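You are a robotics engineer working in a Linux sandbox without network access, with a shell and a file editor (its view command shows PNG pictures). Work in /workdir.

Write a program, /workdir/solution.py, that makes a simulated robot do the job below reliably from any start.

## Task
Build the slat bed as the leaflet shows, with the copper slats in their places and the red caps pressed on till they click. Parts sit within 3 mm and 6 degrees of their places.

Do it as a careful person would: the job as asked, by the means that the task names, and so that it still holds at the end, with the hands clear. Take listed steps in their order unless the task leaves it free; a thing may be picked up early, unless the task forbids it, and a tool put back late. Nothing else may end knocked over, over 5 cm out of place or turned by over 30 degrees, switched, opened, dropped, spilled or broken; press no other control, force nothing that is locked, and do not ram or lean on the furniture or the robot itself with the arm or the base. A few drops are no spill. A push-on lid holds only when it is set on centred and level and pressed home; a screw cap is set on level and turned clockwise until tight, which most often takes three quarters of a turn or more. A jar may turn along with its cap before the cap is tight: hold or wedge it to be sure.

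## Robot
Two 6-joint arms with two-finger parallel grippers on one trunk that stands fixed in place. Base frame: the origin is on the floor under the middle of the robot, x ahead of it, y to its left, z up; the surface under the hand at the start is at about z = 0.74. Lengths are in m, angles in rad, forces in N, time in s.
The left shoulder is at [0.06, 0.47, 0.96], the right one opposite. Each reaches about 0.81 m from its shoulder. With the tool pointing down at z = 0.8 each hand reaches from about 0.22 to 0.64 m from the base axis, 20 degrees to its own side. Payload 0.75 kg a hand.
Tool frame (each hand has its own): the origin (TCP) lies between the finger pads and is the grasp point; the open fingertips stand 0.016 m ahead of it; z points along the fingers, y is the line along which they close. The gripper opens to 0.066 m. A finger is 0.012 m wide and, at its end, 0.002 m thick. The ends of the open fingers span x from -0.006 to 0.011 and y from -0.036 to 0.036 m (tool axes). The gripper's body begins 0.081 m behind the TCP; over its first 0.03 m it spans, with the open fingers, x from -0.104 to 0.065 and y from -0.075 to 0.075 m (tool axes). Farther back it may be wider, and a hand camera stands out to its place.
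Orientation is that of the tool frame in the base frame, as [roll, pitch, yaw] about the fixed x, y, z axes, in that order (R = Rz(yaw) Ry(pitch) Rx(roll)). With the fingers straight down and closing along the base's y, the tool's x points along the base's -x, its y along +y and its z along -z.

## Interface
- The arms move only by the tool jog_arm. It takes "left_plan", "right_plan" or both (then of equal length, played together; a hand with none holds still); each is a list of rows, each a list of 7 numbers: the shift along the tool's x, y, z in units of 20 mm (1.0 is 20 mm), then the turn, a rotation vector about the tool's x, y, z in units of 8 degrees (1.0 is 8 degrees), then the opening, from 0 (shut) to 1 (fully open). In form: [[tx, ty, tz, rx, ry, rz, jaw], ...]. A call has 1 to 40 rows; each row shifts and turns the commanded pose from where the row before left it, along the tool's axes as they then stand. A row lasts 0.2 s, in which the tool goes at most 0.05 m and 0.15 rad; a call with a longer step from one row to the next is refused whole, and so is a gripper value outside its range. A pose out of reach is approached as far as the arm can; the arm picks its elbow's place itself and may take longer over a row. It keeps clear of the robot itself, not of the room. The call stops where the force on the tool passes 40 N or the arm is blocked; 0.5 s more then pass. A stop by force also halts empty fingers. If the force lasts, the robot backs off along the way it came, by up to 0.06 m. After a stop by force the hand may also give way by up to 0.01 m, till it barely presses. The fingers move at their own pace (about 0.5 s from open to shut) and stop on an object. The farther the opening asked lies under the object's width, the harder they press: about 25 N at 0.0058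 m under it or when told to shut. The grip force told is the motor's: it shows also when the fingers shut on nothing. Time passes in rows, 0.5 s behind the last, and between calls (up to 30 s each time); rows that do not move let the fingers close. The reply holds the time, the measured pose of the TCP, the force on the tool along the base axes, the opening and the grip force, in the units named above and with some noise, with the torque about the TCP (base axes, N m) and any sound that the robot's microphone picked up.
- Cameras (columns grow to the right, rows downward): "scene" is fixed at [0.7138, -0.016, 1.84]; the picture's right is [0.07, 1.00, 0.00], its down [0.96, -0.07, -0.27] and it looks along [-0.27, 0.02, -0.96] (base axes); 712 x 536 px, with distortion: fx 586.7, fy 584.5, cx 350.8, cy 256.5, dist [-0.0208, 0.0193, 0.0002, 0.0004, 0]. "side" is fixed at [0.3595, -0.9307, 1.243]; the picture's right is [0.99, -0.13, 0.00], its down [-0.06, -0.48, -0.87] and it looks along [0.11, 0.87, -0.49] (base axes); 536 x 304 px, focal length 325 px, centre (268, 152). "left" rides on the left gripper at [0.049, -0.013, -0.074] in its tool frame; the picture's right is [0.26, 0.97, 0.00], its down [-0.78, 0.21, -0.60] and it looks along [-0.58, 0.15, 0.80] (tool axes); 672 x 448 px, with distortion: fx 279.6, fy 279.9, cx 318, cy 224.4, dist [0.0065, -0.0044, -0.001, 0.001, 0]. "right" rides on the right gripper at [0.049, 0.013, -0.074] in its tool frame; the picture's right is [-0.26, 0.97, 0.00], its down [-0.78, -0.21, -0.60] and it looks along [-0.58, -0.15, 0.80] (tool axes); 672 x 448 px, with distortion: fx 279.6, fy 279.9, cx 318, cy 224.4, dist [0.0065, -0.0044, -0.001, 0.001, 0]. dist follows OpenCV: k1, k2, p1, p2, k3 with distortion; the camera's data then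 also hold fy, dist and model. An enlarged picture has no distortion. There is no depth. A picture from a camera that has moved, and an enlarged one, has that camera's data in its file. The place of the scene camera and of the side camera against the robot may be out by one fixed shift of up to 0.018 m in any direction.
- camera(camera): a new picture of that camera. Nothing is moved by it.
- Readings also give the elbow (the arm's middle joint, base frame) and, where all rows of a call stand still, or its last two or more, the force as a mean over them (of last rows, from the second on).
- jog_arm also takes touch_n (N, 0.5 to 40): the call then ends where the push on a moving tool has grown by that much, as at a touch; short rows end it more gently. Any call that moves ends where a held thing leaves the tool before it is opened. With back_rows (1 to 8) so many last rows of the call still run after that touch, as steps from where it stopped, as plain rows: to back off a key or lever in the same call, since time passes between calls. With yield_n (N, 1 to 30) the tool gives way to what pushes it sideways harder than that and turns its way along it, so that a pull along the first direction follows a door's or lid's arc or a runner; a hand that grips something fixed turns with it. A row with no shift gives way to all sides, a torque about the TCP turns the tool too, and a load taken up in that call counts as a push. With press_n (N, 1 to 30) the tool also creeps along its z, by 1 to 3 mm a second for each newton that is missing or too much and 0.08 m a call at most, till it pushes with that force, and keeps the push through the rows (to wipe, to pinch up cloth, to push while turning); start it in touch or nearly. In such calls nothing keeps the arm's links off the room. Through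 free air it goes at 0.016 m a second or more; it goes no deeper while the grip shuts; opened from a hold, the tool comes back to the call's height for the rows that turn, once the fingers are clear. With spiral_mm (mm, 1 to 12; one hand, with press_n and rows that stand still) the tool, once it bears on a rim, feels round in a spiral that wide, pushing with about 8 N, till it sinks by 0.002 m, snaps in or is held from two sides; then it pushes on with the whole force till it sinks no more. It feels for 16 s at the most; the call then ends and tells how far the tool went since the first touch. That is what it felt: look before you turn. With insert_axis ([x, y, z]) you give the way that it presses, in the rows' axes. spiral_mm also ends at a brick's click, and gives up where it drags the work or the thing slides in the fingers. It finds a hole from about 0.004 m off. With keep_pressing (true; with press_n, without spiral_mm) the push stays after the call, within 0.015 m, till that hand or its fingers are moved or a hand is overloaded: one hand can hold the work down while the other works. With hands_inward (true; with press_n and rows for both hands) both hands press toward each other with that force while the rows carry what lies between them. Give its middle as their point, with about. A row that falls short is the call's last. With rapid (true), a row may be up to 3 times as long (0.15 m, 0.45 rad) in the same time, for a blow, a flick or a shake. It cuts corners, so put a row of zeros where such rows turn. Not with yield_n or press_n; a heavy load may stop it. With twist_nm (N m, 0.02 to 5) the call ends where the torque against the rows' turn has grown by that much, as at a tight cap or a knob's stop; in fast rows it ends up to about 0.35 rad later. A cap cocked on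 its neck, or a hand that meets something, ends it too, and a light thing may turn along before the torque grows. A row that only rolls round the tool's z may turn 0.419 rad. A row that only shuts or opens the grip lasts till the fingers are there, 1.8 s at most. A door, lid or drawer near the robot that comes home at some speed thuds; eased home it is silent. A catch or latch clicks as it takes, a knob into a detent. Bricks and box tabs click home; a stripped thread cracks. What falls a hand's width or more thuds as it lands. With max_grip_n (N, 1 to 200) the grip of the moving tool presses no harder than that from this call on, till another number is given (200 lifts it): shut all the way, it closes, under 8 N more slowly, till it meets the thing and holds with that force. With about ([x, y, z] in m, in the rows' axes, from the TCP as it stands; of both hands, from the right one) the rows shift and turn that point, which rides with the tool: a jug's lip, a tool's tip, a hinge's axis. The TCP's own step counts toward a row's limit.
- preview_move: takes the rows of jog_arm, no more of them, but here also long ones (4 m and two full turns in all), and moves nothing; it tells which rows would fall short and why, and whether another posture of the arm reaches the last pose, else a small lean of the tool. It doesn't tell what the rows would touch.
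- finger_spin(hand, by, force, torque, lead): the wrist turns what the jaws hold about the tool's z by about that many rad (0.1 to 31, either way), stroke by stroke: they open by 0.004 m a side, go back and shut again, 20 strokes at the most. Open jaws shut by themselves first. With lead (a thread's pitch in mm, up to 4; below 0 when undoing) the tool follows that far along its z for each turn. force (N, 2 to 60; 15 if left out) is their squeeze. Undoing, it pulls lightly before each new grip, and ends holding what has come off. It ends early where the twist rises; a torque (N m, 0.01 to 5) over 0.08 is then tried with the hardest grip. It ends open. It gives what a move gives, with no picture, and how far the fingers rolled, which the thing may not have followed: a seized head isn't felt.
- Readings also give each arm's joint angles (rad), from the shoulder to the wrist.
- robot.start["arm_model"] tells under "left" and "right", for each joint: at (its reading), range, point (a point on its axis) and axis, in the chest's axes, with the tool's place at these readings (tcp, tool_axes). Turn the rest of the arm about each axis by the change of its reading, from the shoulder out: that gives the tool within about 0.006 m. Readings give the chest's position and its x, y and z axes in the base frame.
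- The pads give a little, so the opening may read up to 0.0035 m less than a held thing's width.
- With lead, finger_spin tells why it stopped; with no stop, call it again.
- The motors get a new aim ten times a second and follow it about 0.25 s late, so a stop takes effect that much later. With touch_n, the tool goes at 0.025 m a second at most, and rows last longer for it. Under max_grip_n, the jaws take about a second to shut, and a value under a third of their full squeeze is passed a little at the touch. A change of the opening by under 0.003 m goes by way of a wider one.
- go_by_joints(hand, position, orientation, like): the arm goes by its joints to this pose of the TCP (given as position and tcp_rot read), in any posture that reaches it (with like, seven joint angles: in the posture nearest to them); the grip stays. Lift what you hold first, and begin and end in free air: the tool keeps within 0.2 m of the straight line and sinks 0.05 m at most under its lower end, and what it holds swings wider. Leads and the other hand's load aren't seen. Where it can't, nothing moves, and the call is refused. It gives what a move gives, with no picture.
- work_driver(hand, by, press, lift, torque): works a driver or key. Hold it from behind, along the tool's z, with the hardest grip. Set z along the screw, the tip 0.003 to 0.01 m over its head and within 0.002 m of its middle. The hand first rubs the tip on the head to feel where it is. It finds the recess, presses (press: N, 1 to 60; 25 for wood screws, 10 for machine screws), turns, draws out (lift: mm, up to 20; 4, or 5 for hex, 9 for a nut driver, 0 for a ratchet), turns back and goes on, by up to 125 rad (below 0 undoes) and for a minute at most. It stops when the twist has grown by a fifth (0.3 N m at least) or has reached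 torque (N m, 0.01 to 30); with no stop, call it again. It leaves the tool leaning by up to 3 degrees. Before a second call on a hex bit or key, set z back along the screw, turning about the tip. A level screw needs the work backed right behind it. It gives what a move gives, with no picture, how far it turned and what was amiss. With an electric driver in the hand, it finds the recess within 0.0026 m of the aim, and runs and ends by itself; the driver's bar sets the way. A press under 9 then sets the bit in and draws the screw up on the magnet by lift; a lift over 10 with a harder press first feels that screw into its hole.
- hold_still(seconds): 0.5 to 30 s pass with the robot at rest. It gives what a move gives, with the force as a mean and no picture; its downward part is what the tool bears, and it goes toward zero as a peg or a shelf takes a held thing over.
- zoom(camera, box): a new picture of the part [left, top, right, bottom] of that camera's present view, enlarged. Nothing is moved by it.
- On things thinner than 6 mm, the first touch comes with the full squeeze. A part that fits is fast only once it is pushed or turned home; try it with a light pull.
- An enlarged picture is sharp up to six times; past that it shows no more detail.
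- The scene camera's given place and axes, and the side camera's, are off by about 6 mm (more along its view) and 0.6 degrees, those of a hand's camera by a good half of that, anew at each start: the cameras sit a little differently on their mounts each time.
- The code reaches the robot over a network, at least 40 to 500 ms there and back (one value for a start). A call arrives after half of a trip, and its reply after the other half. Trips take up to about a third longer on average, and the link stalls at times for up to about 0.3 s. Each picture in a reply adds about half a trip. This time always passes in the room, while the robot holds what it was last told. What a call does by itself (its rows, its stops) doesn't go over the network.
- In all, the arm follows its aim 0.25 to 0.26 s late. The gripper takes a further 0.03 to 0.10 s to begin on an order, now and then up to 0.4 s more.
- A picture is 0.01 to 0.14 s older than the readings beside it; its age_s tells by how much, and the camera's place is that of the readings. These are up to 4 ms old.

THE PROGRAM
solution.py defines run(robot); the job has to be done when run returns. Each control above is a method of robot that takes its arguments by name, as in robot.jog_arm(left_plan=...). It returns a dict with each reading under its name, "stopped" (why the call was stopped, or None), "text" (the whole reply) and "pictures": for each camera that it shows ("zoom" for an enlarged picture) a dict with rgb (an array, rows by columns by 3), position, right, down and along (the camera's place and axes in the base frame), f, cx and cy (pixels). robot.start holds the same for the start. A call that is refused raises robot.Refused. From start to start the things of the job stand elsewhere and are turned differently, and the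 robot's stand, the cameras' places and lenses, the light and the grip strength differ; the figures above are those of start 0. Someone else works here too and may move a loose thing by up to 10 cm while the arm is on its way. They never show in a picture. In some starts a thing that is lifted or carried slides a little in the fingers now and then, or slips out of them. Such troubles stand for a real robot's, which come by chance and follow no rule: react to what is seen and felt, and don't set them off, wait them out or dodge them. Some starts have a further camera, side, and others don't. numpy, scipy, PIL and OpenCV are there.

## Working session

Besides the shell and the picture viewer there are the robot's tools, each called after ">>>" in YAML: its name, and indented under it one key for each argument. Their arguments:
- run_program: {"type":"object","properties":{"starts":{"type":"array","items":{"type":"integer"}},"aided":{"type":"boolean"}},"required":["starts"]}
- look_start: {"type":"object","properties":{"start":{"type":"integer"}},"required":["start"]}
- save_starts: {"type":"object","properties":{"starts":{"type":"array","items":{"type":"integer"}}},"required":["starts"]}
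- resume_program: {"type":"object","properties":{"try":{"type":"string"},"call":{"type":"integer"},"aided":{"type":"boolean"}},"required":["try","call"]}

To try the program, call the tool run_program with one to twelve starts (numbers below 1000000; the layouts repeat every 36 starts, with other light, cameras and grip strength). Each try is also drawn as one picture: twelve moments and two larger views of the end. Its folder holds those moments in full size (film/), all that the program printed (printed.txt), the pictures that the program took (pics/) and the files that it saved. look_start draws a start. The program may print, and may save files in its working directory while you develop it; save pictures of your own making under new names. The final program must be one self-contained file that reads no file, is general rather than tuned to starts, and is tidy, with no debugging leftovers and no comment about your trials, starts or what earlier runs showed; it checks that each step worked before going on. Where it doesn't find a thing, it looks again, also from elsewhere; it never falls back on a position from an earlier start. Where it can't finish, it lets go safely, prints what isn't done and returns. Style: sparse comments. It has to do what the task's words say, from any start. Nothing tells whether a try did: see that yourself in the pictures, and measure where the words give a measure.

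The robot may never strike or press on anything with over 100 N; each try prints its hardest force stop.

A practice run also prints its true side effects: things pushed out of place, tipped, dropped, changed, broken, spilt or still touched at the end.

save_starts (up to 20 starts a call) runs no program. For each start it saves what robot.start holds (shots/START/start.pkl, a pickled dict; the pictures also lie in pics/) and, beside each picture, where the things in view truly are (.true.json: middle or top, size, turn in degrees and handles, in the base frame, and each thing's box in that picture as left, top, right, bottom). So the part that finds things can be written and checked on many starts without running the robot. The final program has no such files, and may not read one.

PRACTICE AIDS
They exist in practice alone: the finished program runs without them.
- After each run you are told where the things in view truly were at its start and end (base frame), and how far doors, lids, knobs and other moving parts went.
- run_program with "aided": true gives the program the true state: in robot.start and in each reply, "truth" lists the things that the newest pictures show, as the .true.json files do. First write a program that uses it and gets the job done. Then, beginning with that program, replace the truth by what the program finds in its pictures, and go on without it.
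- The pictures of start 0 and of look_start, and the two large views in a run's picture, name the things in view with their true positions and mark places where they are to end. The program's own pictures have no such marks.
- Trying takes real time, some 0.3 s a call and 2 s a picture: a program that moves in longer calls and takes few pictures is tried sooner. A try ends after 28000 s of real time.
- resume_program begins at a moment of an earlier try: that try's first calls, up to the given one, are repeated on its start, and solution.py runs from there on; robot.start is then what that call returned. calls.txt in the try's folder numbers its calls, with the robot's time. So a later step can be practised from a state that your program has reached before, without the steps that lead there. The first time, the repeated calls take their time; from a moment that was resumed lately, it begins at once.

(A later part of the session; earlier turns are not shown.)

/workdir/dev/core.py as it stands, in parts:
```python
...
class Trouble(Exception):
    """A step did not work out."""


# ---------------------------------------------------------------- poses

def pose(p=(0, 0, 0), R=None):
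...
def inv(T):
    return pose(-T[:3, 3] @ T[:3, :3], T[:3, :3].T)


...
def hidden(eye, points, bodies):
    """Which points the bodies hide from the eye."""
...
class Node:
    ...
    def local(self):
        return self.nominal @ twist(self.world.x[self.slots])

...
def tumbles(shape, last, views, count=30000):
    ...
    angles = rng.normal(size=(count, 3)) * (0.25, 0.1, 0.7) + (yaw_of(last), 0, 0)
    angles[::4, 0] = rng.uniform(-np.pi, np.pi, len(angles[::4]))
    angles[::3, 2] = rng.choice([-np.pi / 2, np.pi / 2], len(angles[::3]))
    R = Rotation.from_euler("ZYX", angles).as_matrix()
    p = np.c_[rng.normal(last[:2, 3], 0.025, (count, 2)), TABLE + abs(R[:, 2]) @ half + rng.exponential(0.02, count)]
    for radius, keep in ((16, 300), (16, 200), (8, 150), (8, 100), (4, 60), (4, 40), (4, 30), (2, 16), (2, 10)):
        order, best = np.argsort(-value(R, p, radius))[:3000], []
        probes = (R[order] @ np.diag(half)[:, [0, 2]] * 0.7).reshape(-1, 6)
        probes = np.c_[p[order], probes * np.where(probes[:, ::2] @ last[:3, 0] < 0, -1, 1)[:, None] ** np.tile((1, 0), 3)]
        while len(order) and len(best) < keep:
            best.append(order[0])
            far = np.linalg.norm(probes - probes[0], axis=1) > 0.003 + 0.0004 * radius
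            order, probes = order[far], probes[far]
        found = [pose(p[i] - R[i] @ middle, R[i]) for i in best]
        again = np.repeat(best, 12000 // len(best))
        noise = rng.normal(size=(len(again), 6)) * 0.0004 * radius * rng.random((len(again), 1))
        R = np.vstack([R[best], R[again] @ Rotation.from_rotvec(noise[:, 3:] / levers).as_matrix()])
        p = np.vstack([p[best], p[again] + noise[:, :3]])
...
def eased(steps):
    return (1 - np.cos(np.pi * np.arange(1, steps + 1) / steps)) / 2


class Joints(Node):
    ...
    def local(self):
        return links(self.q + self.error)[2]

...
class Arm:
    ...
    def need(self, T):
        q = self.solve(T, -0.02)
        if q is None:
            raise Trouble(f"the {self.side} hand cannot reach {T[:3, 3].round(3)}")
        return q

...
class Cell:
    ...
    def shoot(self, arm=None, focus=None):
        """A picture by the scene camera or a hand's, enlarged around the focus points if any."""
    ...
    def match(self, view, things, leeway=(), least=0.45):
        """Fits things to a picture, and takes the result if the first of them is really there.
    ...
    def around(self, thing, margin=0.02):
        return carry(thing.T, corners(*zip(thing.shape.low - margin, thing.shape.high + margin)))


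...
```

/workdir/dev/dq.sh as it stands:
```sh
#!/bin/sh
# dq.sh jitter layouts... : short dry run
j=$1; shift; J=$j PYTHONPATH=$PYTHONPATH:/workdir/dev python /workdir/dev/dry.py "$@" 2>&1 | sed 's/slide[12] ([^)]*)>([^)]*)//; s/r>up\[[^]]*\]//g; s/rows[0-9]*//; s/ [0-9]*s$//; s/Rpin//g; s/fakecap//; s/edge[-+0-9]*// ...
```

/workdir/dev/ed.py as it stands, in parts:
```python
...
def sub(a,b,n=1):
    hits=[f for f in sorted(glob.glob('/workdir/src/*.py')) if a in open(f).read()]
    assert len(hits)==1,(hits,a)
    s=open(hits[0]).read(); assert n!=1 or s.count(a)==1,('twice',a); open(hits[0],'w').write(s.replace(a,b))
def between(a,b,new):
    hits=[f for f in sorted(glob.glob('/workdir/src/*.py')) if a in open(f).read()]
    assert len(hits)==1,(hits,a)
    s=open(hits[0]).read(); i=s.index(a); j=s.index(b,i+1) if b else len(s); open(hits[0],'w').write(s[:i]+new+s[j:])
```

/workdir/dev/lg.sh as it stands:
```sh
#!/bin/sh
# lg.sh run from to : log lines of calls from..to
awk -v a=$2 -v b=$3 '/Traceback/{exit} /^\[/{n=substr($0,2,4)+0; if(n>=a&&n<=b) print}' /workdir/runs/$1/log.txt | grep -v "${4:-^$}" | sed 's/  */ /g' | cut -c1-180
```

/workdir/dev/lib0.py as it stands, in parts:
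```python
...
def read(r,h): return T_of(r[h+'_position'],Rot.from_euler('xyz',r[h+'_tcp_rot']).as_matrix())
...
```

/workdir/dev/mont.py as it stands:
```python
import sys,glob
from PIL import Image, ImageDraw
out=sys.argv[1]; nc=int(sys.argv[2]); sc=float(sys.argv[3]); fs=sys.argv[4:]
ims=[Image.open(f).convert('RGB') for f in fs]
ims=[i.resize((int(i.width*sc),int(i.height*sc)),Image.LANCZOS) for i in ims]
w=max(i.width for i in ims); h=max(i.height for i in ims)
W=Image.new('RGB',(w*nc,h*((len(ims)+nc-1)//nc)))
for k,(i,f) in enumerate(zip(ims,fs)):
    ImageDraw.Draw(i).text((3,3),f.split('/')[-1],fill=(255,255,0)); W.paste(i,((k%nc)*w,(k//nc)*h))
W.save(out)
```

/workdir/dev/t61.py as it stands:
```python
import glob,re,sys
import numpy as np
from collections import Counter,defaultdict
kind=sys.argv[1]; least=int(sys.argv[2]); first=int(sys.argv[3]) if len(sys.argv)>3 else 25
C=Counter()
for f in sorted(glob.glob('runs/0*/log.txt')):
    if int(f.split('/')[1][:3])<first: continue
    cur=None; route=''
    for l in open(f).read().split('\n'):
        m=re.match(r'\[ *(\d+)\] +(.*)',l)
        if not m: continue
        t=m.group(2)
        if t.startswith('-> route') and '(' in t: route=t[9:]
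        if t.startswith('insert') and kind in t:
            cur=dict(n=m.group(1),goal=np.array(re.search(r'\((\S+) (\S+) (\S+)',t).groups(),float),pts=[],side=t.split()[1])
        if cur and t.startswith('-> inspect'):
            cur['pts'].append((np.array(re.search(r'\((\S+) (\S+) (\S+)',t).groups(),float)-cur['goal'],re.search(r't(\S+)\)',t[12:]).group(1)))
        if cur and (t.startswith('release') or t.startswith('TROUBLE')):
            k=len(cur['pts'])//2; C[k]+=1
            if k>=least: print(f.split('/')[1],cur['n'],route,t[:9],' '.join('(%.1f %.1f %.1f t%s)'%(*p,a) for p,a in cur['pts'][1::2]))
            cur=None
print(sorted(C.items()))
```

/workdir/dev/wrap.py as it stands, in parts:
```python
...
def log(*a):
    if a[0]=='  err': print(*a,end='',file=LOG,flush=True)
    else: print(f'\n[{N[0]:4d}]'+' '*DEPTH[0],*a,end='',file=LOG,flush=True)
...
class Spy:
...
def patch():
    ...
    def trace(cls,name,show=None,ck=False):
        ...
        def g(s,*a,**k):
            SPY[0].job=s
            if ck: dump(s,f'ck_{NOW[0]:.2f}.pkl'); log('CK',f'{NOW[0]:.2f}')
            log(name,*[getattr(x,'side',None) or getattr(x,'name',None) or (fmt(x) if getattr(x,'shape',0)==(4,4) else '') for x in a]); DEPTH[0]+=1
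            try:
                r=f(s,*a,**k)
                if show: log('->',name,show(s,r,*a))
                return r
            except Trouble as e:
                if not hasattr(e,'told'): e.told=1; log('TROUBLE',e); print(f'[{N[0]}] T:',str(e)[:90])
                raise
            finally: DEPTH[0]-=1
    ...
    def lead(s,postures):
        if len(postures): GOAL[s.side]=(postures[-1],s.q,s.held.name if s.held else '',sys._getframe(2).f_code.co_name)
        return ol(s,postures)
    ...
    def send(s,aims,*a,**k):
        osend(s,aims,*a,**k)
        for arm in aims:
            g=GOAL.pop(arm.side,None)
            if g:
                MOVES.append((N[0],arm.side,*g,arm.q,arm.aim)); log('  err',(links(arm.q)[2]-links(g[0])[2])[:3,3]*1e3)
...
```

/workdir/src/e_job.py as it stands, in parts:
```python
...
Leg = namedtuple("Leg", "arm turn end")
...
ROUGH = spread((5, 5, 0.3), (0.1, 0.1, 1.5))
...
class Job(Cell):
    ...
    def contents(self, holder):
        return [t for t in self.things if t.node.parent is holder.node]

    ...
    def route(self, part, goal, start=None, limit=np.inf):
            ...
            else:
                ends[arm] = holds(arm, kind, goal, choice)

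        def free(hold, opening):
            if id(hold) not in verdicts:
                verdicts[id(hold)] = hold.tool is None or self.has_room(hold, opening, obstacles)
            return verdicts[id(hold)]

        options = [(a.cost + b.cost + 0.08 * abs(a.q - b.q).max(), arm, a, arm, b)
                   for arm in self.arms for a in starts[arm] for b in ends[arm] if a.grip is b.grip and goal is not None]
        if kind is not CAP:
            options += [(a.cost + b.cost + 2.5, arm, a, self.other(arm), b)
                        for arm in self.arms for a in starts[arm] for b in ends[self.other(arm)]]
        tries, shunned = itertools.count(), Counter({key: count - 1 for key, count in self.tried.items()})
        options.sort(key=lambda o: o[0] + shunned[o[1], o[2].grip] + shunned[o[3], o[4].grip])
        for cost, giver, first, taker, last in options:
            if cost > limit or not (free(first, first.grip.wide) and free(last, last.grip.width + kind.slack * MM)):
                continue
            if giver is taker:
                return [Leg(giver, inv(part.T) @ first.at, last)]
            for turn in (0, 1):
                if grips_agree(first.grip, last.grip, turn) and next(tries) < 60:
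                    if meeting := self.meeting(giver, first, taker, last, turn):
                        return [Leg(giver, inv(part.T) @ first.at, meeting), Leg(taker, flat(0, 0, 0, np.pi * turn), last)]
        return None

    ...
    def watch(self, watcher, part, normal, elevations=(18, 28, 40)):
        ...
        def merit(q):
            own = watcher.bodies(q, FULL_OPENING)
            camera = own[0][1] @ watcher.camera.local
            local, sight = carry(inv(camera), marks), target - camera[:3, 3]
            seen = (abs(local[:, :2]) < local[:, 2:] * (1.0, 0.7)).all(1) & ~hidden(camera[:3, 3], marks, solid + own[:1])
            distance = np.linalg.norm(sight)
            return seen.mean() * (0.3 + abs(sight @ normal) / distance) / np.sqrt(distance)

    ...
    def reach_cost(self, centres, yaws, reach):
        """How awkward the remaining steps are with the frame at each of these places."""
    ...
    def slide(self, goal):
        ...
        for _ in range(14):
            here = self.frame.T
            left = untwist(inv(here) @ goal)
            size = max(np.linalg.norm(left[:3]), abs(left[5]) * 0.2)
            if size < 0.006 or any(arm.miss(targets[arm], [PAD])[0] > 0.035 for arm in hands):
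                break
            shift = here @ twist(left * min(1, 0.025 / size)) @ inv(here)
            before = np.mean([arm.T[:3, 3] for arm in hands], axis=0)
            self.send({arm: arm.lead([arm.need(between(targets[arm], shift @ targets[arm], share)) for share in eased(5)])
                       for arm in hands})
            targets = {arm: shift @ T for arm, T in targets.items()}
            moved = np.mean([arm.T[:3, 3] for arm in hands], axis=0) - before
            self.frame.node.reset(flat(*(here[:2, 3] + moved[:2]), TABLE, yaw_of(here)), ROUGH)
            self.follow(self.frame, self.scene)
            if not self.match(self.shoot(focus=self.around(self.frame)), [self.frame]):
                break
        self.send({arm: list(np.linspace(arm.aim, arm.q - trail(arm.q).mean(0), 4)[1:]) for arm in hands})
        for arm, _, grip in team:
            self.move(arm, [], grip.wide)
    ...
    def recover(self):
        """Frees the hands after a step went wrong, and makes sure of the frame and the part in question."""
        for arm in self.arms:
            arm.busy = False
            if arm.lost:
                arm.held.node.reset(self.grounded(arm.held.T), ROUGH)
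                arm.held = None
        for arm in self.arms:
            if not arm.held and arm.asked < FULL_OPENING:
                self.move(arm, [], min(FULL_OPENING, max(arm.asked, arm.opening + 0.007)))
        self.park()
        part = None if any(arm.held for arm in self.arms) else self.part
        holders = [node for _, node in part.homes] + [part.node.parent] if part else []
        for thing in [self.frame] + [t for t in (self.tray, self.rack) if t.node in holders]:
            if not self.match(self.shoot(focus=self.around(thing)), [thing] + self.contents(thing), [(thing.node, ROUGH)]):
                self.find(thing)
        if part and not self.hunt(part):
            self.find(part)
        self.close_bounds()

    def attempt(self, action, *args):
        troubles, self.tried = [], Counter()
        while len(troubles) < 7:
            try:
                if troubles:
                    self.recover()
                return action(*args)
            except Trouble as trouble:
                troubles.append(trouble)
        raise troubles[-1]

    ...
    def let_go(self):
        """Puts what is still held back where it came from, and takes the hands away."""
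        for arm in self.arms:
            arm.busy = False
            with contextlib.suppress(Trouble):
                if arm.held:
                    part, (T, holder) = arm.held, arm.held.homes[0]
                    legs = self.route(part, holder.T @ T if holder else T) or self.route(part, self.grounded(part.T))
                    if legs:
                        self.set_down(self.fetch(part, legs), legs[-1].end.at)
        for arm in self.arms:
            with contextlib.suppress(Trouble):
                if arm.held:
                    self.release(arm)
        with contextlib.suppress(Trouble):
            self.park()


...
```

```bash
cd /workdir && cat > /tmp/e3.py <<'E'
from ed import *
sub('''        probes = np.c_[p[order], probes * np.where(probes[:, ::2] @ last[:3, 0] < 0, -1, 1)[:, None] ** np.tile((1, 0), 3)]
''','''        probes[:, ::2] *= np.where(probes[:, ::2] @ last[:3, 0] < 0, -1, 1)[:, None]
        probes = np.c_[p[order], probes]
''')
sub('''        options = [(a.cost + b.cost + 0.08 * abs(a.q - b.q).max(), arm, a, arm, b)
                   for arm in self.arms for a in starts[arm] for b in ends[arm] if a.grip is b.grip and goal is not None]
''','''        options = [(a.cost + b.cost + 0.08 * abs(a.q - b.q).max(), arm, a, arm, b) for arm in self.arms
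                   for a in starts[arm] for b in ends[arm] if a.grip is b.grip and goal is not None]
''')
sub('''            if giver is taker:
                return [Leg(giver, inv(part.T) @ first.at, last)]
''','''            taken = inv(part.T) @ first.at
            if giver is taker:
                return [Leg(giver, taken, last)]
''')
sub('''[Leg(giver, inv(part.T) @ first.at, meeting), Leg(''','''[Leg(giver, taken, meeting), Leg(''')
sub('''            seen = (abs(local[:, :2]) < local[:, 2:] * (1.0, 0.7)).all(1) & ~hidden(camera[:3, 3], marks, solid + own[:1])
''','''            in_view = (abs(local[:, :2]) < local[:, 2:] * (1.0, 0.7)).all(1)
            seen = in_view & ~hidden(camera[:3, 3], marks, solid + own[:1])
''')
sub('''        cost = self.reach_cost(centres, yaws, 0.585) + 1.5 * moves.any(1) + 10 * np.linalg.norm(moves[:, :2], axis=1) \\
            + 5 * abs(moves[:, 2]) + 30 * np.maximum(0, self.edge - near_side) + 100 * (centres[:, 0] < self.edge + 0.06)
''','''        effort = 1.5 * moves.any(1) + 10 * np.linalg.norm(moves[:, :2], axis=1) + 5 * abs(moves[:, 2])
        overhang = 30 * np.maximum(0, self.edge - near_side) + 100 * (centres[:, 0] < self.edge + 0.06)
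        cost = self.reach_cost(centres, yaws, 0.585) + effort + overhang
''')
sub('''            self.send({arm: arm.lead([arm.need(between(targets[arm], shift @ targets[arm], share)) for share in eased(5)])
                       for arm in hands})
''','''            self.send({arm: arm.lead([arm.need(between(T, shift @ T, share)) for share in eased(5)])
                       for arm, T in targets.items()})
''')
sub('''            if not self.match(self.shoot(focus=self.around(thing)), [thing] + self.contents(thing), [(thing.node, ROUGH)]):
''','''            view = self.shoot(focus=self.around(thing))
            if not self.match(view, [thing] + self.contents(thing), [(thing.node, ROUGH)]):
''')
sub('''    """A step did not work out."""
''','''    """A step did not work out."""


FAULTS = (Trouble, ValueError)  # the latter: a fit or a search that came to nothing
''')
sub('''            except Trouble as trouble:
                troubles.append(trouble)''','''            except FAULTS as trouble:
                troubles.append(trouble)''')
sub('''    except Trouble as trouble:
        job.let_go()''','''    except (*FAULTS, robot.Refused) as trouble:
        job.let_go()''')
import re
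s=open('src/e_job.py').read(); s=s.replace('contextlib.suppress(Trouble)','contextlib.suppress(*FAULTS)'); open('src/e_job.py','w').write(s)
E
PYTHONPATH=$PYTHONPATH:dev python /tmp/e3.py && sh dev/build.sh && awk 'length>120 {print FILENAME":"FNR": "$0}' src/*.py; python - <<'E'
s=open('/workdir/dev/wrap.py').read()
s=s.replace("""            except Trouble as e:
                if not hasattr(e,'told'): e.told=1; log('TROUBLE',e); print(f'[{N[0]}] T:',str(e)[:90])""","""            except FAULTS as e:
                if not hasattr(e,'told'): e.told=1; log('TROUBLE',e,'' if isinstance(e,Trouble) else traceback.format_exc().replace('Traceback','TB')); print(f'[{N[0]}] T:' if isinstance(e,Trouble) else f'[{N[0]}] VALUEERROR',str(e)[:90])""")
open('/workdir/dev/wrap.py','w').write(s)
E
grep -c VALUEERROR dev/wrap.py; sh dev/dq.sh 1 4 19 2>&1 | tail -2; cp -r src dev/src_037; cp dev/solution_wrapper.py solution.py
```

```text
1
 4 ok ho2 co0.7 sl1.4 |19 ok ho5 co0.0 sl1.6 |
```

>>> run_program:
  starts: [218,221,222,224,225,227,228,230]

```text
start 218: the program ran to its end; ended at 1301 s after 583 calls; force stops 0; side effects: none; picture: runs/037_start218/film.png
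truly, at the start (base frame, m): slat frame middle [0.506, -0.059, 0.773], turned 1.0 degrees; slag pan middle [0.57, -0.442, 0.755], turned 1.0 degrees; slat comb middle [0.514, -0.253, 0.768], turned 1.0 degrees; slat comb middle [0.514, -0.283, 0.768], turned 1.0 degrees; steel slat middle [0.515, 0.273, 0.769], turned 2.0 degrees; steel slat middle [0.515, 0.247, 0.769], turned 2.0 degrees; copper slat middle [0.511, 0.377, 0.769], turned 2.0 degrees; steel slat middle [0.516, 0.221, 0.769], turned 2.0 degrees; copper slat middle [0.512, 0.351, 0.769], turned 2.0 degrees; copper slat middle [0.513, 0.325, 0.769], turned 2.0 degrees; steel slat middle [0.517, 0.195, 0.769], turned 2.0 degrees; copper slat middle [0.514, 0.299, 0.769], turned 2.0 degrees; steel slat middle [0.518, 0.169, 0.769], turned 2.0 degrees; steel slat middle [0.519, 0.143, 0.769], turned 2.0 degrees; fence middle [0.515, -0.326, 0.763], turned 1.0 degrees; fence middle [0.516, -0.371, 0.763], turned 1.0 degrees
truly, at the end (base frame, m): slat frame middle [0.412, 0.015, 0.773], turned 3.0 degrees; slag pan middle [0.412, 0.016, 0.757], turned 3.0 degrees; slat comb middle [0.409, 0.069, 0.768], turned 3.0 degrees; slat comb middle [0.415, -0.039, 0.768], turned 3.0 degrees; steel slat middle [0.529, 0.022, 0.79], turned 93.0 degrees; steel slat middle [0.503, 0.019, 0.79], turned 93.0 degrees; copper slat middle [0.477, 0.019, 0.79], turned -87.0 degrees; steel slat middle [0.451, 0.018, 0.79], turned -87.0 degrees; copper slat middle [0.425, 0.016, 0.79], turned -87.0 degrees; copper slat middle [0.399, 0.014, 0.79], turned -87.0 degrees; steel slat middle [0.373, 0.013, 0.79], turned -87.0 degrees; copper slat middle [0.347, 0.011, 0.79], turned -87.0 degrees; steel slat middle [0.321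, 0.011, 0.79], turned -87.0 degrees; steel slat middle [0.295, 0.009, 0.79], turned -87.0 degrees; fence middle [0.408, 0.091, 0.808], turned 3.0 degrees; fence middle [0.416, -0.06, 0.808], turned 3.0 degrees
calls 583 sim 1300s real 1622s todo 0

start 221: the program ran to its end; ended at 1330 s after 564 calls; force stops 0; side effects: none; picture: runs/037_start221/film.png
truly, at the start (base frame, m): slat frame middle [0.512, 0.001, 0.773], turned 85.0 degrees; slag pan middle [0.487, -0.407, 0.755], turned 0.0 degrees; slat comb middle [0.435, -0.217, 0.768], turned 0.0 degrees; slat comb middle [0.435, -0.247, 0.768], turned 0.0 degrees; steel slat middle [0.466, 0.336, 0.769], turned -2.0 degrees; steel slat middle [0.466, 0.31, 0.769], turned -2.0 degrees; copper slat middle [0.469, 0.44, 0.769], turned -2.0 degrees; steel slat middle [0.465, 0.284, 0.769], turned -2.0 degrees; copper slat middle [0.469, 0.414, 0.769], turned -2.0 degrees; copper slat middle [0.468, 0.388, 0.769], turned -2.0 degrees; steel slat middle [0.464, 0.258, 0.769], turned -2.0 degrees; copper slat middle [0.467, 0.362, 0.769], turned -2.0 degrees; steel slat middle [0.463, 0.232, 0.769], turned -2.0 degrees; steel slat middle [0.463, 0.206, 0.769], turned -2.0 degrees; fence middle [0.435, -0.29, 0.763], turned 0.0 degrees; fence middle [0.435, -0.335, 0.763], turned 0.0 degrees
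truly, at the end (base frame, m): slat frame middle [0.352, 0.022, 0.773], turned 85.0 degrees; slag pan middle [0.353, 0.022, 0.757], turned 85.0 degrees; slat comb middle [0.298, 0.026, 0.768], turned 85.0 degrees; slat comb middle [0.405, 0.016, 0.768], turned 85.0 degrees; steel slat middle [0.364, 0.138, 0.79], turned -5.0 degrees; steel slat middle [0.36, 0.112, 0.79], turned -5.0 degrees; copper slat middle [0.359, 0.086, 0.79], turned -5.0 degrees; steel slat middle [0.356, 0.06, 0.79], turned -5.0 degrees; copper slat middle [0.353, 0.035, 0.79], turned -5.0 degrees; copper slat middle [0.351, 0.008, 0.79], turned -5.0 degrees; steel slat middle [0.349, -0.018, 0.79], turned -5.0 degrees; copper slat middle [0.345, -0.043, 0.79], turned -5.0 degrees; steel slat middle [0.344, -0.069, 0.79], turned -5.0 degrees; steel slat middle [0.341, -0.095, 0.79], turned 175.0 degrees; fence middle [0.277, 0.029, 0.808], turned 85.0 degrees; fence middle [0.428, 0.014, 0.808], turned -95.0 degrees
[408] T: the fingers do not get down to the cap
calls 564 sim 1329s real 1568s todo 0

start 222: the program ran to its end; ended at 1325 s after 629 calls; force stops 0; side effects: none; picture: runs/037_start222/film.png
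truly, at the start (base frame, m): slat frame middle [0.547, 0.045, 0.773], turned -142.0 degrees; slag pan middle [0.637, -0.357, 0.755], turned 0.0 degrees; slat comb middle [0.585, -0.167, 0.768], turned 0.0 degrees; slat comb middle [0.585, -0.197, 0.768], turned 0.0 degrees; steel slat middle [0.588, 0.379, 0.769], turned 0.0 degrees; steel slat middle [0.588, 0.353, 0.769], turned 0.0 degrees; copper slat middle [0.587, 0.483, 0.769], turned 0.0 degrees; steel slat middle [0.588, 0.327, 0.769], turned 0.0 degrees; copper slat middle [0.587, 0.457, 0.769], turned 0.0 degrees; copper slat middle [0.587, 0.431, 0.769], turned 0.0 degrees; steel slat middle [0.589, 0.301, 0.769], turned 0.0 degrees; copper slat middle [0.588, 0.405, 0.769], turned 0.0 degrees; steel slat middle [0.589, 0.275, 0.769], turned 0.0 degrees; steel slat middle [0.589, 0.249, 0.769], turned 0.0 degrees; fence middle [0.585, -0.24, 0.763], turned 0.0 degrees; fence middle [0.585, -0.285, 0.763], turned 0.0 degrees
truly, at the end (base frame, m): slat frame middle [0.458, 0.046, 0.773], turned -141.0 degrees; slag pan middle [0.458, 0.047, 0.757], turned 39.0 degrees; slat comb middle [0.424, 0.088, 0.768], turned 39.0 degrees; slat comb middle [0.492, 0.005, 0.768], turned 39.0 degrees; steel slat middle [0.548, 0.121, 0.79], turned -51.0 degrees; steel slat middle [0.529, 0.104, 0.79], turned -51.0 degrees; copper slat middle [0.509, 0.087, 0.79], turned -51.0 degrees; steel slat middle [0.488, 0.071, 0.79], turned -51.0 degrees; copper slat middle [0.468, 0.054, 0.79], turned -51.0 degrees; copper slat middle [0.448, 0.037, 0.79], turned -51.0 degrees; steel slat middle [0.427, 0.022, 0.79], turned -51.0 degrees; copper slat middle [0.408, 0.005, 0.79], turned -51.0 degrees; steel slat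 middle [0.388, -0.012, 0.79], turned -51.0 degrees; steel slat middle [0.368, -0.029, 0.79], turned -51.0 degrees; fence middle [0.41, 0.104, 0.808], turned 39.0 degrees; fence middle [0.507, -0.012, 0.808], turned 39.0 degrees
[222] T: the copper slat does not sit right
[320] T: the steel slat does not sit right
[393] T: stopped in row 9 (right hand): the held thing left the tool; the commanded pose is now the
calls 629 sim 1325s real 1672s todo 0

start 224: the program ran to its end; ended at 582 s after 183 calls; force stops 0; side effects: sb pan is still touched; picture: runs/037_start224/film.png
truly, at the start (base frame, m): slat frame middle [0.573, 0.019, 0.773], turned -10.0 degrees; slag pan middle [0.606, -0.394, 0.755], turned -1.0 degrees; slat comb middle [0.558, -0.203, 0.768], turned -1.0 degrees; slat comb middle [0.557, -0.233, 0.768], turned -1.0 degrees; steel slat middle [0.557, 0.323, 0.769], turned -8.0 degrees; steel slat middle [0.554, 0.298, 0.769], turned -8.0 degrees; copper slat middle [0.572, 0.426, 0.769], turned -8.0 degrees; steel slat middle [0.55, 0.272, 0.769], turned -8.0 degrees; copper slat middle [0.568, 0.401, 0.769], turned -8.0 degrees; copper slat middle [0.564, 0.375, 0.769], turned -8.0 degrees; steel slat middle [0.546, 0.246, 0.769], turned -8.0 degrees; copper slat middle [0.561, 0.349, 0.769], turned -8.0 degrees; steel slat middle [0.543, 0.22, 0.769], turned -8.0 degrees; steel slat middle [0.539, 0.195, 0.769], turned -8.0 degrees; fence middle [0.556, -0.276, 0.763], turned -1.0 degrees; fence middle [0.555, -0.321, 0.763], turned -1.0 degrees
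truly, at the end (base frame, m): slat frame middle [0.412, 0.018, 0.771], turned 0.0 degrees; slag pan middle [0.338, 0.018, 0.782], turned -1.0 degrees; slat comb middle [0.558, -0.203, 0.768], turned -1.0 degrees; slat comb middle [0.557, -0.233, 0.768], turned -1.0 degrees; steel slat middle [0.557, 0.323, 0.769], turned -8.0 degrees; steel slat middle [0.554, 0.298, 0.769], turned -8.0 degrees; copper slat middle [0.572, 0.426, 0.769], turned -8.0 degrees; steel slat middle [0.55, 0.272, 0.769], turned -8.0 degrees; copper slat middle [0.568, 0.401, 0.769], turned -8.0 degrees; copper slat middle [0.564, 0.375, 0.769], turned -8.0 degrees; steel slat middle [0.546, 0.246, 0.769], turned -8.0 degrees; copper slat middle [0.561, 0.349, 0.769], turned -8.0 degrees; steel slat middle [0.543, 0.22, 0.769], turned -8.0 degrees; steel slat middle [0.539, 0.195, 0.769], turned -8.0 degrees; fence middle [0.556, -0.276, 0.763], turned -1.0 degrees; fence middle [0.555, -0.321, 0.763], turned -1.0 degrees
[92] T: lost sight of the pan
[106] T: lost sight of the pan
[120] T: lost sight of the pan
[134] T: lost sight of the pan
[148] T: lost sight of the pan
[169] T: lost sight of the pan
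[183] T: lost sight of the pan
EXC Trouble('lost sight of the pan') (1764, 'inspect')
calls 183 sim 581s real 652s todo 19

start 225: the program ran to its end; ended at 1721 s after 672 calls; force stops 0; side effects: none; picture: runs/037_start225/film.png
truly, at the start (base frame, m): slat frame middle [0.571, 0.027, 0.773], turned -3.0 degrees; slag pan middle [0.587, -0.407, 0.755], turned 0.0 degrees; slat comb middle [0.535, -0.217, 0.768], turned 0.0 degrees; slat comb middle [0.535, -0.247, 0.768], turned 0.0 degrees; steel slat middle [0.521, 0.331, 0.769], turned -10.0 degrees; steel slat middle [0.517, 0.306, 0.769], turned -10.0 degrees; copper slat middle [0.539, 0.434, 0.769], turned -10.0 degrees; steel slat middle [0.512, 0.28, 0.769], turned -10.0 degrees; copper slat middle [0.535, 0.408, 0.769], turned -10.0 degrees; copper slat middle [0.53, 0.383, 0.769], turned -10.0 degrees; steel slat middle [0.508, 0.255, 0.769], turned -10.0 degrees; copper slat middle [0.526, 0.357, 0.769], turned -10.0 degrees; steel slat middle [0.503, 0.229, 0.769], turned -10.0 degrees; steel slat middle [0.499, 0.203, 0.769], turned -10.0 degrees; fence middle [0.535, -0.29, 0.763], turned 0.0 degrees; fence middle [0.535, -0.335, 0.763], turned 0.0 degrees
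truly, at the end (base frame, m): slat frame middle [0.405, 0.028, 0.771], turned -3.0 degrees; slag pan middle [0.406, 0.027, 0.755], turned -3.0 degrees; slat comb middle [0.409, 0.081, 0.767], turned 177.0 degrees; slat comb middle [0.402, -0.026, 0.767], turned -4.0 degrees; steel slat middle [0.522, 0.021, 0.79], turned 86.0 degrees; steel slat middle [0.496, 0.022, 0.79], turned 86.0 degrees; copper slat middle [0.47, 0.025, 0.789], turned -94.0 degrees; steel slat middle [0.444, 0.026, 0.789], turned -94.0 degrees; copper slat middle [0.418, 0.028, 0.788], turned -94.0 degrees; copper slat middle [0.392, 0.029, 0.788], turned -94.0 degrees; steel slat middle [0.366, 0.031, 0.788], turned -94.0 degrees; copper slat middle [0.34, 0.032, 0.787], turned -93.0 degrees; steel slat middle [0.314, 0.034, 0.787], turned -93.0 degrees; steel slat middle [0.288, 0.034, 0.787], turned -93.0 degrees; fence middle [0.409, 0.104, 0.806], turned 177.0 degrees; fence middle [0.4, -0.048, 0.806], turned -3.0 degrees
[522] T: the cap does not sit right
[645] T: the cap does not sit right
calls 672 sim 1721s real 2093s todo 0

start 227: the program ran to its end; ended at 1623 s after 681 calls; force stops 0; side effects: none; picture: runs/037_start227/film.png
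truly, at the start (base frame, m): slat frame middle [0.512, -0.102, 0.773], turned -92.0 degrees; slag pan middle [0.554, -0.516, 0.755], turned -4.0 degrees; slat comb middle [0.515, -0.323, 0.768], turned -4.0 degrees; slat comb middle [0.513, -0.353, 0.768], turned -4.0 degrees; steel slat middle [0.538, 0.238, 0.769], turned 10.0 degrees; steel slat middle [0.543, 0.213, 0.769], turned 10.0 degrees; copper slat middle [0.52, 0.341, 0.769], turned 10.0 degrees; steel slat middle [0.547, 0.187, 0.769], turned 10.0 degrees; copper slat middle [0.525, 0.315, 0.769], turned 10.0 degrees; copper slat middle [0.529, 0.289, 0.769], turned 10.0 degrees; steel slat middle [0.552, 0.161, 0.769], turned 10.0 degrees; copper slat middle [0.534, 0.264, 0.769], turned 10.0 degrees; steel slat middle [0.556, 0.136, 0.769], turned 10.0 degrees; steel slat middle [0.561, 0.11, 0.769], turned 10.0 degrees; fence middle [0.51, -0.396, 0.763], turned -4.0 degrees; fence middle [0.507, -0.441, 0.763], turned -4.0 degrees
truly, at the end (base frame, m): slat frame middle [0.402, -0.092, 0.773], turned -92.0 degrees; slag pan middle [0.401, -0.093, 0.757], turned 88.0 degrees; slat comb middle [0.348, -0.09, 0.768], turned 88.0 degrees; slat comb middle [0.455, -0.095, 0.768], turned 88.0 degrees; steel slat middle [0.406, 0.024, 0.79], turned -2.0 degrees; steel slat middle [0.406, -0.001, 0.79], turned -2.0 degrees; copper slat middle [0.403, -0.028, 0.79], turned -2.0 degrees; steel slat middle [0.402, -0.053, 0.79], turned -2.0 degrees; copper slat middle [0.401, -0.079, 0.79], turned -3.0 degrees; copper slat middle [0.401, -0.105, 0.79], turned 178.0 degrees; steel slat middle [0.401, -0.131, 0.79], turned 178.0 degrees; copper slat middle [0.399, -0.157, 0.79], turned 177.0 degrees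; steel slat middle [0.398, -0.183, 0.79], turned -2.0 degrees; steel slat middle [0.398, -0.209, 0.79], turned -2.0 degrees; fence middle [0.326, -0.089, 0.808], turned 88.0 degrees; fence middle [0.478, -0.095, 0.808], turned 88.0 degrees
[366] T: the steel slat does not sit right
calls 681 sim 1623s real 2010s todo 0

start 228: the program ran to its end; ended at 1391 s after 620 calls; force stops 0; side effects: none; picture: runs/037_start228/film.png
truly, at the start (base frame, m): slat frame middle [0.558, -0.03, 0.773], turned -171.0 degrees; slag pan middle [0.628, -0.441, 0.755], turned 2.0 degrees; slat comb middle [0.571, -0.253, 0.768], turned 2.0 degrees; slat comb middle [0.572, -0.283, 0.768], turned 2.0 degrees; steel slat middle [0.616, 0.293, 0.769], turned 2.0 degrees; steel slat middle [0.617, 0.267, 0.769], turned 2.0 degrees; copper slat middle [0.613, 0.397, 0.769], turned 2.0 degrees; steel slat middle [0.617, 0.241, 0.769], turned 2.0 degrees; copper slat middle [0.614, 0.371, 0.769], turned 2.0 degrees; copper slat middle [0.614, 0.345, 0.769], turned 2.0 degrees; steel slat middle [0.618, 0.215, 0.769], turned 2.0 degrees; copper slat middle [0.615, 0.319, 0.769], turned 2.0 degrees; steel slat middle [0.619, 0.189, 0.769], turned 2.0 degrees; steel slat middle [0.62, 0.163, 0.769], turned 2.0 degrees; fence middle [0.573, -0.326, 0.763], turned 2.0 degrees; fence middle [0.574, -0.371, 0.763], turned 2.0 degrees
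truly, at the end (base frame, m): slat frame middle [0.428, -0.001, 0.771], turned -171.0 degrees; slag pan middle [0.428, -0.001, 0.755], turned 9.0 degrees; slat comb middle [0.419, 0.053, 0.766], turned 9.0 degrees; slat comb middle [0.436, -0.054, 0.767], turned 9.0 degrees; steel slat middle [0.543, 0.018, 0.79], turned -81.0 degrees; steel slat middle [0.518, 0.013, 0.79], turned -81.0 degrees; copper slat middle [0.491, 0.01, 0.789], turned -81.0 degrees; steel slat middle [0.466, 0.005, 0.789], turned -81.0 degrees; copper slat middle [0.44, 0.001, 0.788], turned -81.0 degrees; copper slat middle [0.414, -0.002, 0.788], turned -81.0 degrees; steel slat middle [0.389, -0.006, 0.787], turned -81.0 degrees; copper slat middle [0.363, -0.011, 0.787], turned -81.0 degrees; steel slat middle [0.337, -0.014, 0.786], turned -81.0 degrees; steel slat middle [0.312, -0.019, 0.786], turned -81.0 degrees; fence middle [0.416, 0.075, 0.806], turned 9.0 degrees; fence middle [0.439, -0.076, 0.806], turned 9.0 degrees
calls 620 sim 1391s real 1768s todo 0

start 230: the program ran to its end; ended at 1851 s after 876 calls; force stops 1, the hardest at 40 N; side effects: none; picture: runs/037_start230/film.png
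truly, at the start (base frame, m): slat frame middle [0.645, -0.111, 0.773], turned -93.0 degrees; slag pan middle [0.637, -0.512, 0.755], turned 1.0 degrees; slat comb middle [0.581, -0.323, 0.768], turned 1.0 degrees; slat comb middle [0.582, -0.353, 0.768], turned 1.0 degrees; steel slat middle [0.532, 0.229, 0.769], turned -12.0 degrees; steel slat middle [0.527, 0.203, 0.769], turned -12.0 degrees; copper slat middle [0.553, 0.331, 0.769], turned -12.0 degrees; steel slat middle [0.521, 0.178, 0.769], turned -12.0 degrees; copper slat middle [0.548, 0.305, 0.769], turned -12.0 degrees; copper slat middle [0.543, 0.28, 0.769], turned -12.0 degrees; steel slat middle [0.516, 0.152, 0.769], turned -12.0 degrees; copper slat middle [0.537, 0.254, 0.769], turned -12.0 degrees; steel slat middle [0.511, 0.127, 0.769], turned -12.0 degrees; steel slat middle [0.505, 0.102, 0.769], turned -12.0 degrees; fence middle [0.583, -0.396, 0.763], turned 1.0 degrees; fence middle [0.583, -0.441, 0.763], turned 1.0 degrees
truly, at the end (base frame, m): slat frame middle [0.457, -0.099, 0.773], turned -90.0 degrees; slag pan middle [0.456, -0.099, 0.757], turned 90.0 degrees; slat comb middle [0.404, -0.1, 0.768], turned 90.0 degrees; slat comb middle [0.511, -0.099, 0.768], turned 90.0 degrees; steel slat middle [0.456, 0.017, 0.79], turned 1.0 degrees; steel slat middle [0.456, -0.009, 0.79], turned 0.0 degrees; copper slat middle [0.457, -0.035, 0.79], turned 1.0 degrees; steel slat middle [0.456, -0.061, 0.79], turned 1.0 degrees; copper slat middle [0.457, -0.086, 0.79], turned -179.0 degrees; copper slat middle [0.458, -0.113, 0.79], turned -180.0 degrees; steel slat middle [0.457, -0.139, 0.79], turned -179.0 degrees; copper slat middle [0.459, -0.165, 0.79], turned -179.0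 degrees; steel slat middle [0.457, -0.191, 0.79], turned -180.0 degrees; steel slat middle [0.458, -0.216, 0.79], turned 1.0 degrees; fence middle [0.382, -0.099, 0.808], turned 90.0 degrees; fence middle [0.534, -0.098, 0.808], turned 90.0 degrees
[73] T: stopped in row 5 (right hand): the force on the tool passed its limit at 40 N (the reading
[529] T: the steel slat does not go in
calls 876 sim 1851s real 2370s todo 0
```

```bash
cd /workdir && sh dev/lg.sh 037_start224 68 106 'hol\|miss\|inspect' | cut -c1-165 | tail -62
```

```text
[ 69] . jog l n7 F[ 9.7 -12.2 -8.8] o3.8 r n7 F[ 11.8 13.4 -12.1] o4.0 err [ 7.5 -0.6 -1.5] err [ 7.9 -0.8 -1.3]
[ 70] fit 0070_103 scene f1408 frame:0.84/370 z2=1 d [-0.1 1.6 0. ] (409.4 19.7 740.0 | -0.2 t0.0) 0.3s
[ 71] . jog l n5 F[-2.4 2.1 -3.9] o3.8 r n5 F[ 1.5 3.8 -4.4] o4.0 
[ 72] . jog l n4 F[-2.5 3. -0.9] o21.9 
[ 73] . jog r n4 F[-1. -0.5 -0.1] o21.6 
[ 74] . jog l n13 F[-0.1 -0.7 -5.6] o21.9 err [ 0.7 0. -0.2]
[ 75] . jog r n13 F[ 1.5 0.9 -5.6] o21.6 err [0.6 0.1 0.3]
[ 76] fit 0076_104 scene f1404 frame:0.85/369 z2=0 d [-0.2 0.1 -0.2] (409.2 19.7 739.8 | -0.3 t0.3) 0.1s
[ 77] fit 0077_105 left f280 frame:0.77/300 z2=3 d [ 0.1 0.6 -1. ] (409.4 20.3 738.8 | -0.4 t0.6) 0.1s
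[ 78] fit 0078_106 right f280 frame:0.75/353 z2=1 d [ 0. -0.1 -0.3] (409.4 20.2 738.6 | -0.4 t0.7) 0.1s
[ 78] frame_goal
[ 78] -> frame_goal False
[ 78] fit pan
[ 78] route pan (409.3 20.2 745.5 | -0.4 t0.7)
[ 78] -> route [('right', 'x0 l0 t4', '0.0')]
[ 78] take right pan (0.0 0.0 0.0 | 0.0 t0.0) 
[ 78] poise right pan (3.0 -35.8 21.0 | -180.0 t0.0)
[ 79] . jog r n40 F[-13.5 -0.4 0.1] o65.6 err [ 0.1 -0.6 -1.3]
[ 80] fit 0080_107 right f280 pan:0.76/149 z2=1 d [-0.7 -0.2 -0.1] (602.6 -393.2 744.8 | -1.1 t0.0) 0.1s
[ 80] grasp right pan (0.0 0.0 0.0 | 0.0 t0.0) 
[ 81] . jog r n15 F[1.2 0.4 5.9] o20.7 err [ 0.1 -0.7 1.6]
[ 82] . jog r n4 F[-1.4 1.2 6.8] o2.4 
[ 82] insert right pan (-0.0 0.0 6.9 | -0.0 t0.0)
[ 83] . jog l n40 F[1.1 7.6 2.1] o21.9 
[ 84] . jog l n7 F[0.9 6.6 2.7] o21.9 err [ 0.7 -0.3 -0.5]
[ 85] . jog r n34 F[1.5 2.3 3.6] o2.8 err [0.5 0.2 2.5]
[ 85] watch left pan 
[ 86] . jog l n39 F[0.2 0.3 3. ] o66.0 err [ 1.1 1.4 -0.3]
[ 88] fit 0088_108 left f781 pan:0.15/259 fr:0.84/250 z2=0 d [-0.6 0.1 0.2] (409.0 19.6 759.7 | -0.4 t1.1) 0.2s
[ 88] fit 0088_109 left f781 pan:0.45/265 fr:0.85/258 z2=11 d [-8.5 -0. 0.5] (401.0 19.5 760.0 | -0.1 t11.3) 0.1s
[ 88] fit 0088_110 left f781 pan:0.46/263 fr:0.85/257 z2=5 d [-16.2 -0. 2.1] (393.4 19.4 761.6 | 0.0 t11.2) 0.2s
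[ 90] fit 0090_111 right f280 pan:0.29/108 fr:0.89/171 z2=14 d [-2. -0.1 0.2] (407.5 19.1 759.5 | 0.8 t3.8) 0.2s
[ 90] fit 0090_112 right f280 pan:0.43/111 fr:0.89/166 z2=12 d [-2.8 -0. -0.9] (406.6 19.1 758.4 | -0.7 t12.4) 0.1s
[ 90] fit 0090_113 right f280 pan:0.43/110 fr:0.88/164 z2=4 d [-2.8 -0. -1. ] (406.7 19.1 758.4 | -0.8 t12.4) 0.1s
[ 92] fit 0092_114 scene f2140 pan:0.18/116 fr:0.68/518 z2=5 d [1.3 0.8 2.2] (410.8 19.8 761.2 | -1.2 t0.7) 0.2s
[ 92] fit 0092_115 scene f2140 pan:0.20/116 fr:0.68/519 z2=8 d [-4.6 0.2 1.1] (404.9 19.3 760.2 | -1.1 t9.7) 0.2s
[ 92] fit 0092_116 scene f2140 pan:0.24/121 fr:0.68/519 z2=4 d [-12.9 0.1 2.7] (396.5 19.2 761.7 | -0.4 t13.2) 0.2s
[ 92] TROUBLE lost sight of the pan 
[ 92] recover
[ 93] . jog l n39 F[ 0.7 1.6 -3.1] o66.0 err [-0.9 0.8 -1. ]
[ 94] . jog r n40 F[ 3.7 -8. -1.1] o2.8 
[ 95] . jog r n13 F[ 1.3 -7.9 0.4] o2.8 err [ 1.4 -1.1 -0.3]
[ 97] fit 0097_117 scene f1406 frame:0.83/610 z2=0 d [0. 0. 0.] (409.4 20.1 738.6 | -0.4 t0.7) 0.0s
[ 97] fit pan
[ 97] route pan (409.3 20.1 745.5 | -0.4 t0.7)
[ 97] -> route [('right', 'x0 l0 t4', '0.0')]
[ 97] insert right pan (0.0 0.0 6.9 | 0.0 t0.0)
[ 98] . jog r n40 F[-11.5 -13.4 -2.5] o2.8 
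[ 99] . jog r n13 F[-2.7 -3.3 1.1] o2.8 err [ 0.1 -0.9 1.1]
[ 99] watch left pan 
[ 100] . jog l n39 F[1.6 0.3 3.5] o66.0 err [-0.3 0.4 0.8]
[ 102] fit 0102_118 left f776 pan:0.16/256 fr:0.83/250 z2=1 d [0.2 0.1 0.2] (409.4 18.8 759.4 | -0.5 t0.9) 0.4s
[ 102] fit 0102_119 left f776 pan:0.46/263 fr:0.84/257 z2=10 d [-9.1 -0. 0.9] (400.1 18.7 760.1 | -0.1 t11.2) 0.2s
[ 102] fit 0102_120 left f776 pan:0.45/264 fr:0.84/259 z2=3 d [-9.4 -0. 1. ] (399.8 18.7 760.2 | -0.0 t11.2) 0.2s
[ 104] fit 0104_121 right f280 pan:0.28/108 fr:0.88/169 z2=12 d [-2.1 -0. 1. ] (407.2 18.6 760.0 | 0.6 t4.8) 0.2s
[ 104] fit 0104_122 right f280 pan:0.42/111 fr:0.88/165 z2=11 d [-2.8 -0.1 -0.5] (406.5 18.5 758.5 | -0.8 t12.4) 0.1s
[ 104] fit 0104_123 right f280 pan:0.42/110 fr:0.88/164 z2=4 d [-2.8 -0.1 -0.6] (406.5 18.5 758.4 | -0.7 t12.6) 0.1s
[ 106] fit 0106_124 scene f2138 pan:0.15/111 fr:0.67/518 z2=4 d [-0.1 0.7 2.1] (409.2 19.3 760.9 | -1.0 t1.8) 0.2s
[ 106] fit 0106_125 scene f2138 pan:0.20/114 fr:0.67/519 z2=9 d [-8.1 0.3 1.6] (401.2 19.0 760.4 | -0.9 t10.5) 0.2s
[ 106] fit 0106_126 scene f2138 pan:0.20/104 fr:0.67/519 z2=3 d [ 1.6 -0.1 -1. ] (410.9 18.6 757.8 | -1.0 t11.7) 0.3s
[ 106] TROUBLE lost sight of the pan 
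[ 106] recover
```

```bash
cd /workdir/runs/037_start224 && ls pics | grep png | sort -n | awk -F_ '$1>=76 && $1<=100' | tr '\n' ' '; python ../../dev/mont.py /tmp/m.png 3 0.72 f/0076_104.jpg f/0080_107.jpg f/0088_109.jpg f/0090_112.jpg f/0092_114.jpg f/0097_117.jpg
```

```text
076_zoom.png 078_zoom.png 080_zoom.png 082_zoom.png 085_zoom.png 087_zoom.png 089_zoom.png 096_zoom.png 097_left.png 098_right.png 
```

View /tmp/m.png

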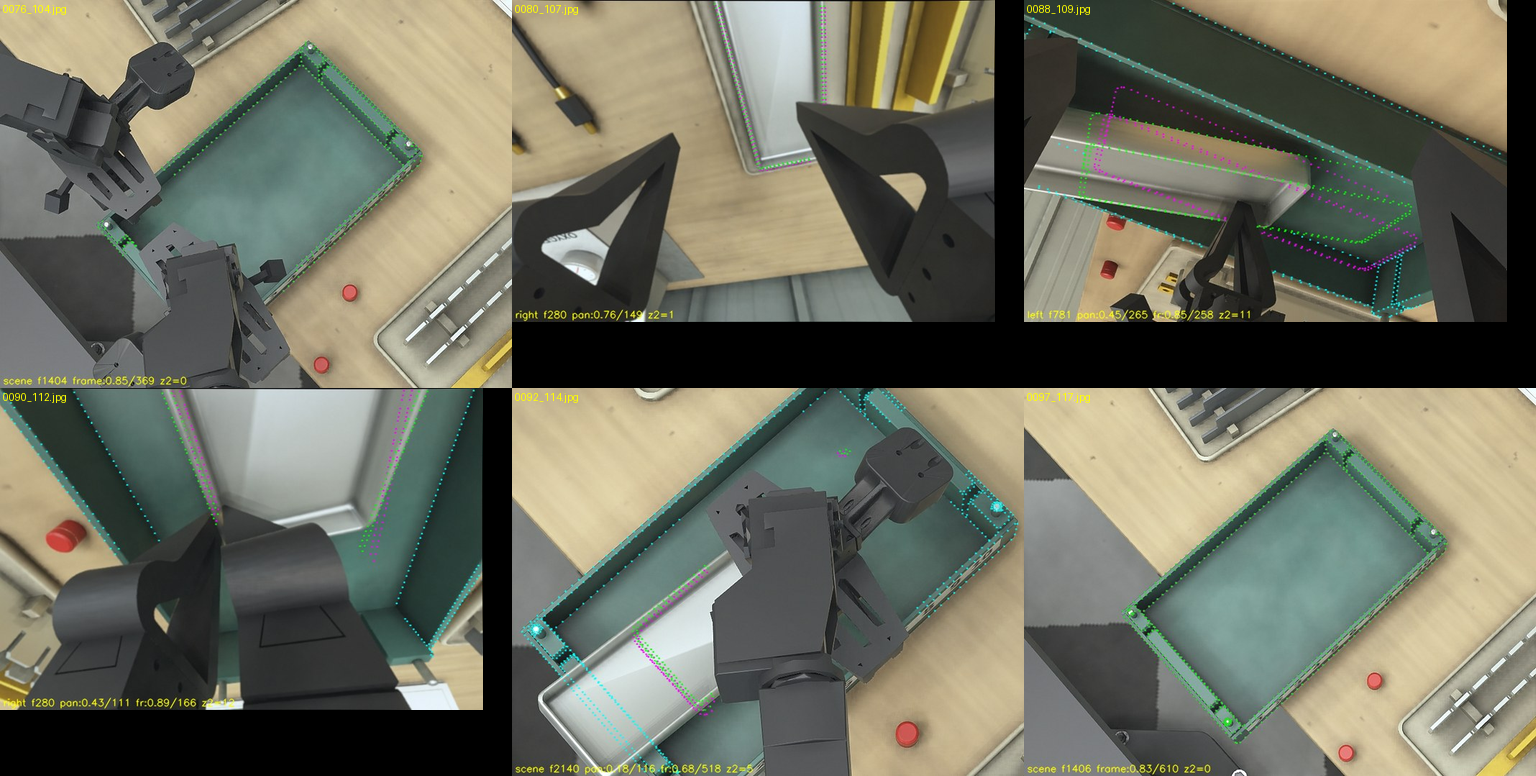

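```bash
cd /workdir && sh dev/lg.sh 037_start230 47 100 'hol\|miss\|inspect\|fit 0\|grasp\|poise' | cut -c1-150 | grep -v ' n40 \| n4 ' | head -36; python dev/t61.py slat 4 37 | cut -c1-420
```

```text
[ 47] place_frame
[ 47] frame_goal
[ 47] -> frame_goal (651.6 -106.1 739.9 | 86.6 t0.1)(471.6 -96.1 740.0 | 86.6 t0.0)
[ 47] move_cap cap 
[ 47] route cap (463.5 -487.2 745.0 | 0.0 t0.0)
[ 47] -> route [('right', 'x0 l0 t3', '0.0')]
[ 47] take right cap (0.0 0.0 0.0 | 90.0 t0.0) 
[ 50] . jog r n15 F[-1.9 -0.3 3.5] o35.9 err [-0.7 1.2 0. ]
[ 51] set_down right (463.5 -487.2 745.0 | 90.0 t0.0)
[ 52] . jog r n31 F[-0.1 -0.7 6.1] o14.8 err [ 0.6 -1. 1.8]
[ 52] release right
[ 53] move_cap cap 
[ 53] route cap (663.5 112.8 740.0 | 0.0 t0.0)
[ 53] -> route None
[ 53] route cap (403.5 232.8 740.0 | 0.0 t0.0)
[ 53] -> route [('left', 'x0 l35 t3', '0.5')]
[ 53] take left cap (0.0 0.0 0.0 | -60.0 t0.0) 
[ 55] . jog l n10 F[-3. 4.5 1.6] o65.9 err [ 1.7 1. -1. ]
[ 57] . jog l n15 F[-8.1 14.2 3.6] o35.8 err [-0.9 -1.5 -1.1]
[ 58] set_down left (403.5 232.8 740.0 | -90.0 t0.0)
[ 59] release left
[ 60] move_cap cap 
[ 60] route cap (663.5 112.6 740.0 | 0.0 t0.0)
[ 60] -> route None
[ 60] route cap (683.5 112.6 740.0 | 0.0 t0.0)
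[ 60] -> route None
[ 60] route cap (663.5 132.6 740.0 | 0.0 t0.0)
[ 60] -> route None
[ 60] route cap (503.5 -487.4 745.0 | 0.0 t0.0)
[ 60] -> route [('right', 'x0 l0 t3', '0.0')]
[ 60] take right cap (0.0 0.0 0.0 | 30.0 t0.0) 
[ 61] . jog r n13 F[ 0.9 -0.4 -4.5] o26.0 err [0.3 0.5 0.3]
[ 62] . jog r n23 F[-7.9 -7.7 -0.4] o66.0 err [ 1.9 -1.2 -1. ]
[ 64] . jog r n15 F[-0.7 0. 3.1] o35.8 err [0.8 0. 1. ]
[ 65] set_down right (503.5 -487.4 745.0 | 30.0 t0.0)
[ 66] . jog r n35 F[-1.6 0.2 9.2] o15.2 err [ 1.6 -1.2 1.6]
037_start227 408 [('left', 'x0 l10 t18', '0.0')] release l (-0.1 -1.8 7.3 t3.2) (0.2 4.9 6.2 t5.6) (-1.6 -2.4 16.0 t1.8) (0.6 -0.4 2.7 t1.1)
037_start230 308 [('left', 'x-27 l28 t18', '0.2'), ('right', 'x40 l-30 t18', '1.2')] release r (0.1 -1.6 8.6 t2.2) (0.8 -0.9 11.8 t5.3) (-0.1 3.1 6.2 t5.8) (-1.2 0.7 4.9 t0.1)
037_start230 444 [('left', 'x40 l-20 t18', '0.1'), ('right', 'x27 l-30 t18', '0.8')] TROUBLE t (1.1 -1.0 16.9 t4.6) (0.6 -4.0 11.0 t8.2) (-1.2 1.6 5.6 t4.6) (-1.0 1.9 5.5 t4.9) (-0.7 -1.6 7.6 t3.6) (-0.7 -1.7 7.7 t3.4) (5.9 -2.0 18.4 t0.8) (-1.1 3.2 6.9 t4.9)
[(1, 60), (2, 7), (3, 1), (4, 2), (8, 1)]
```

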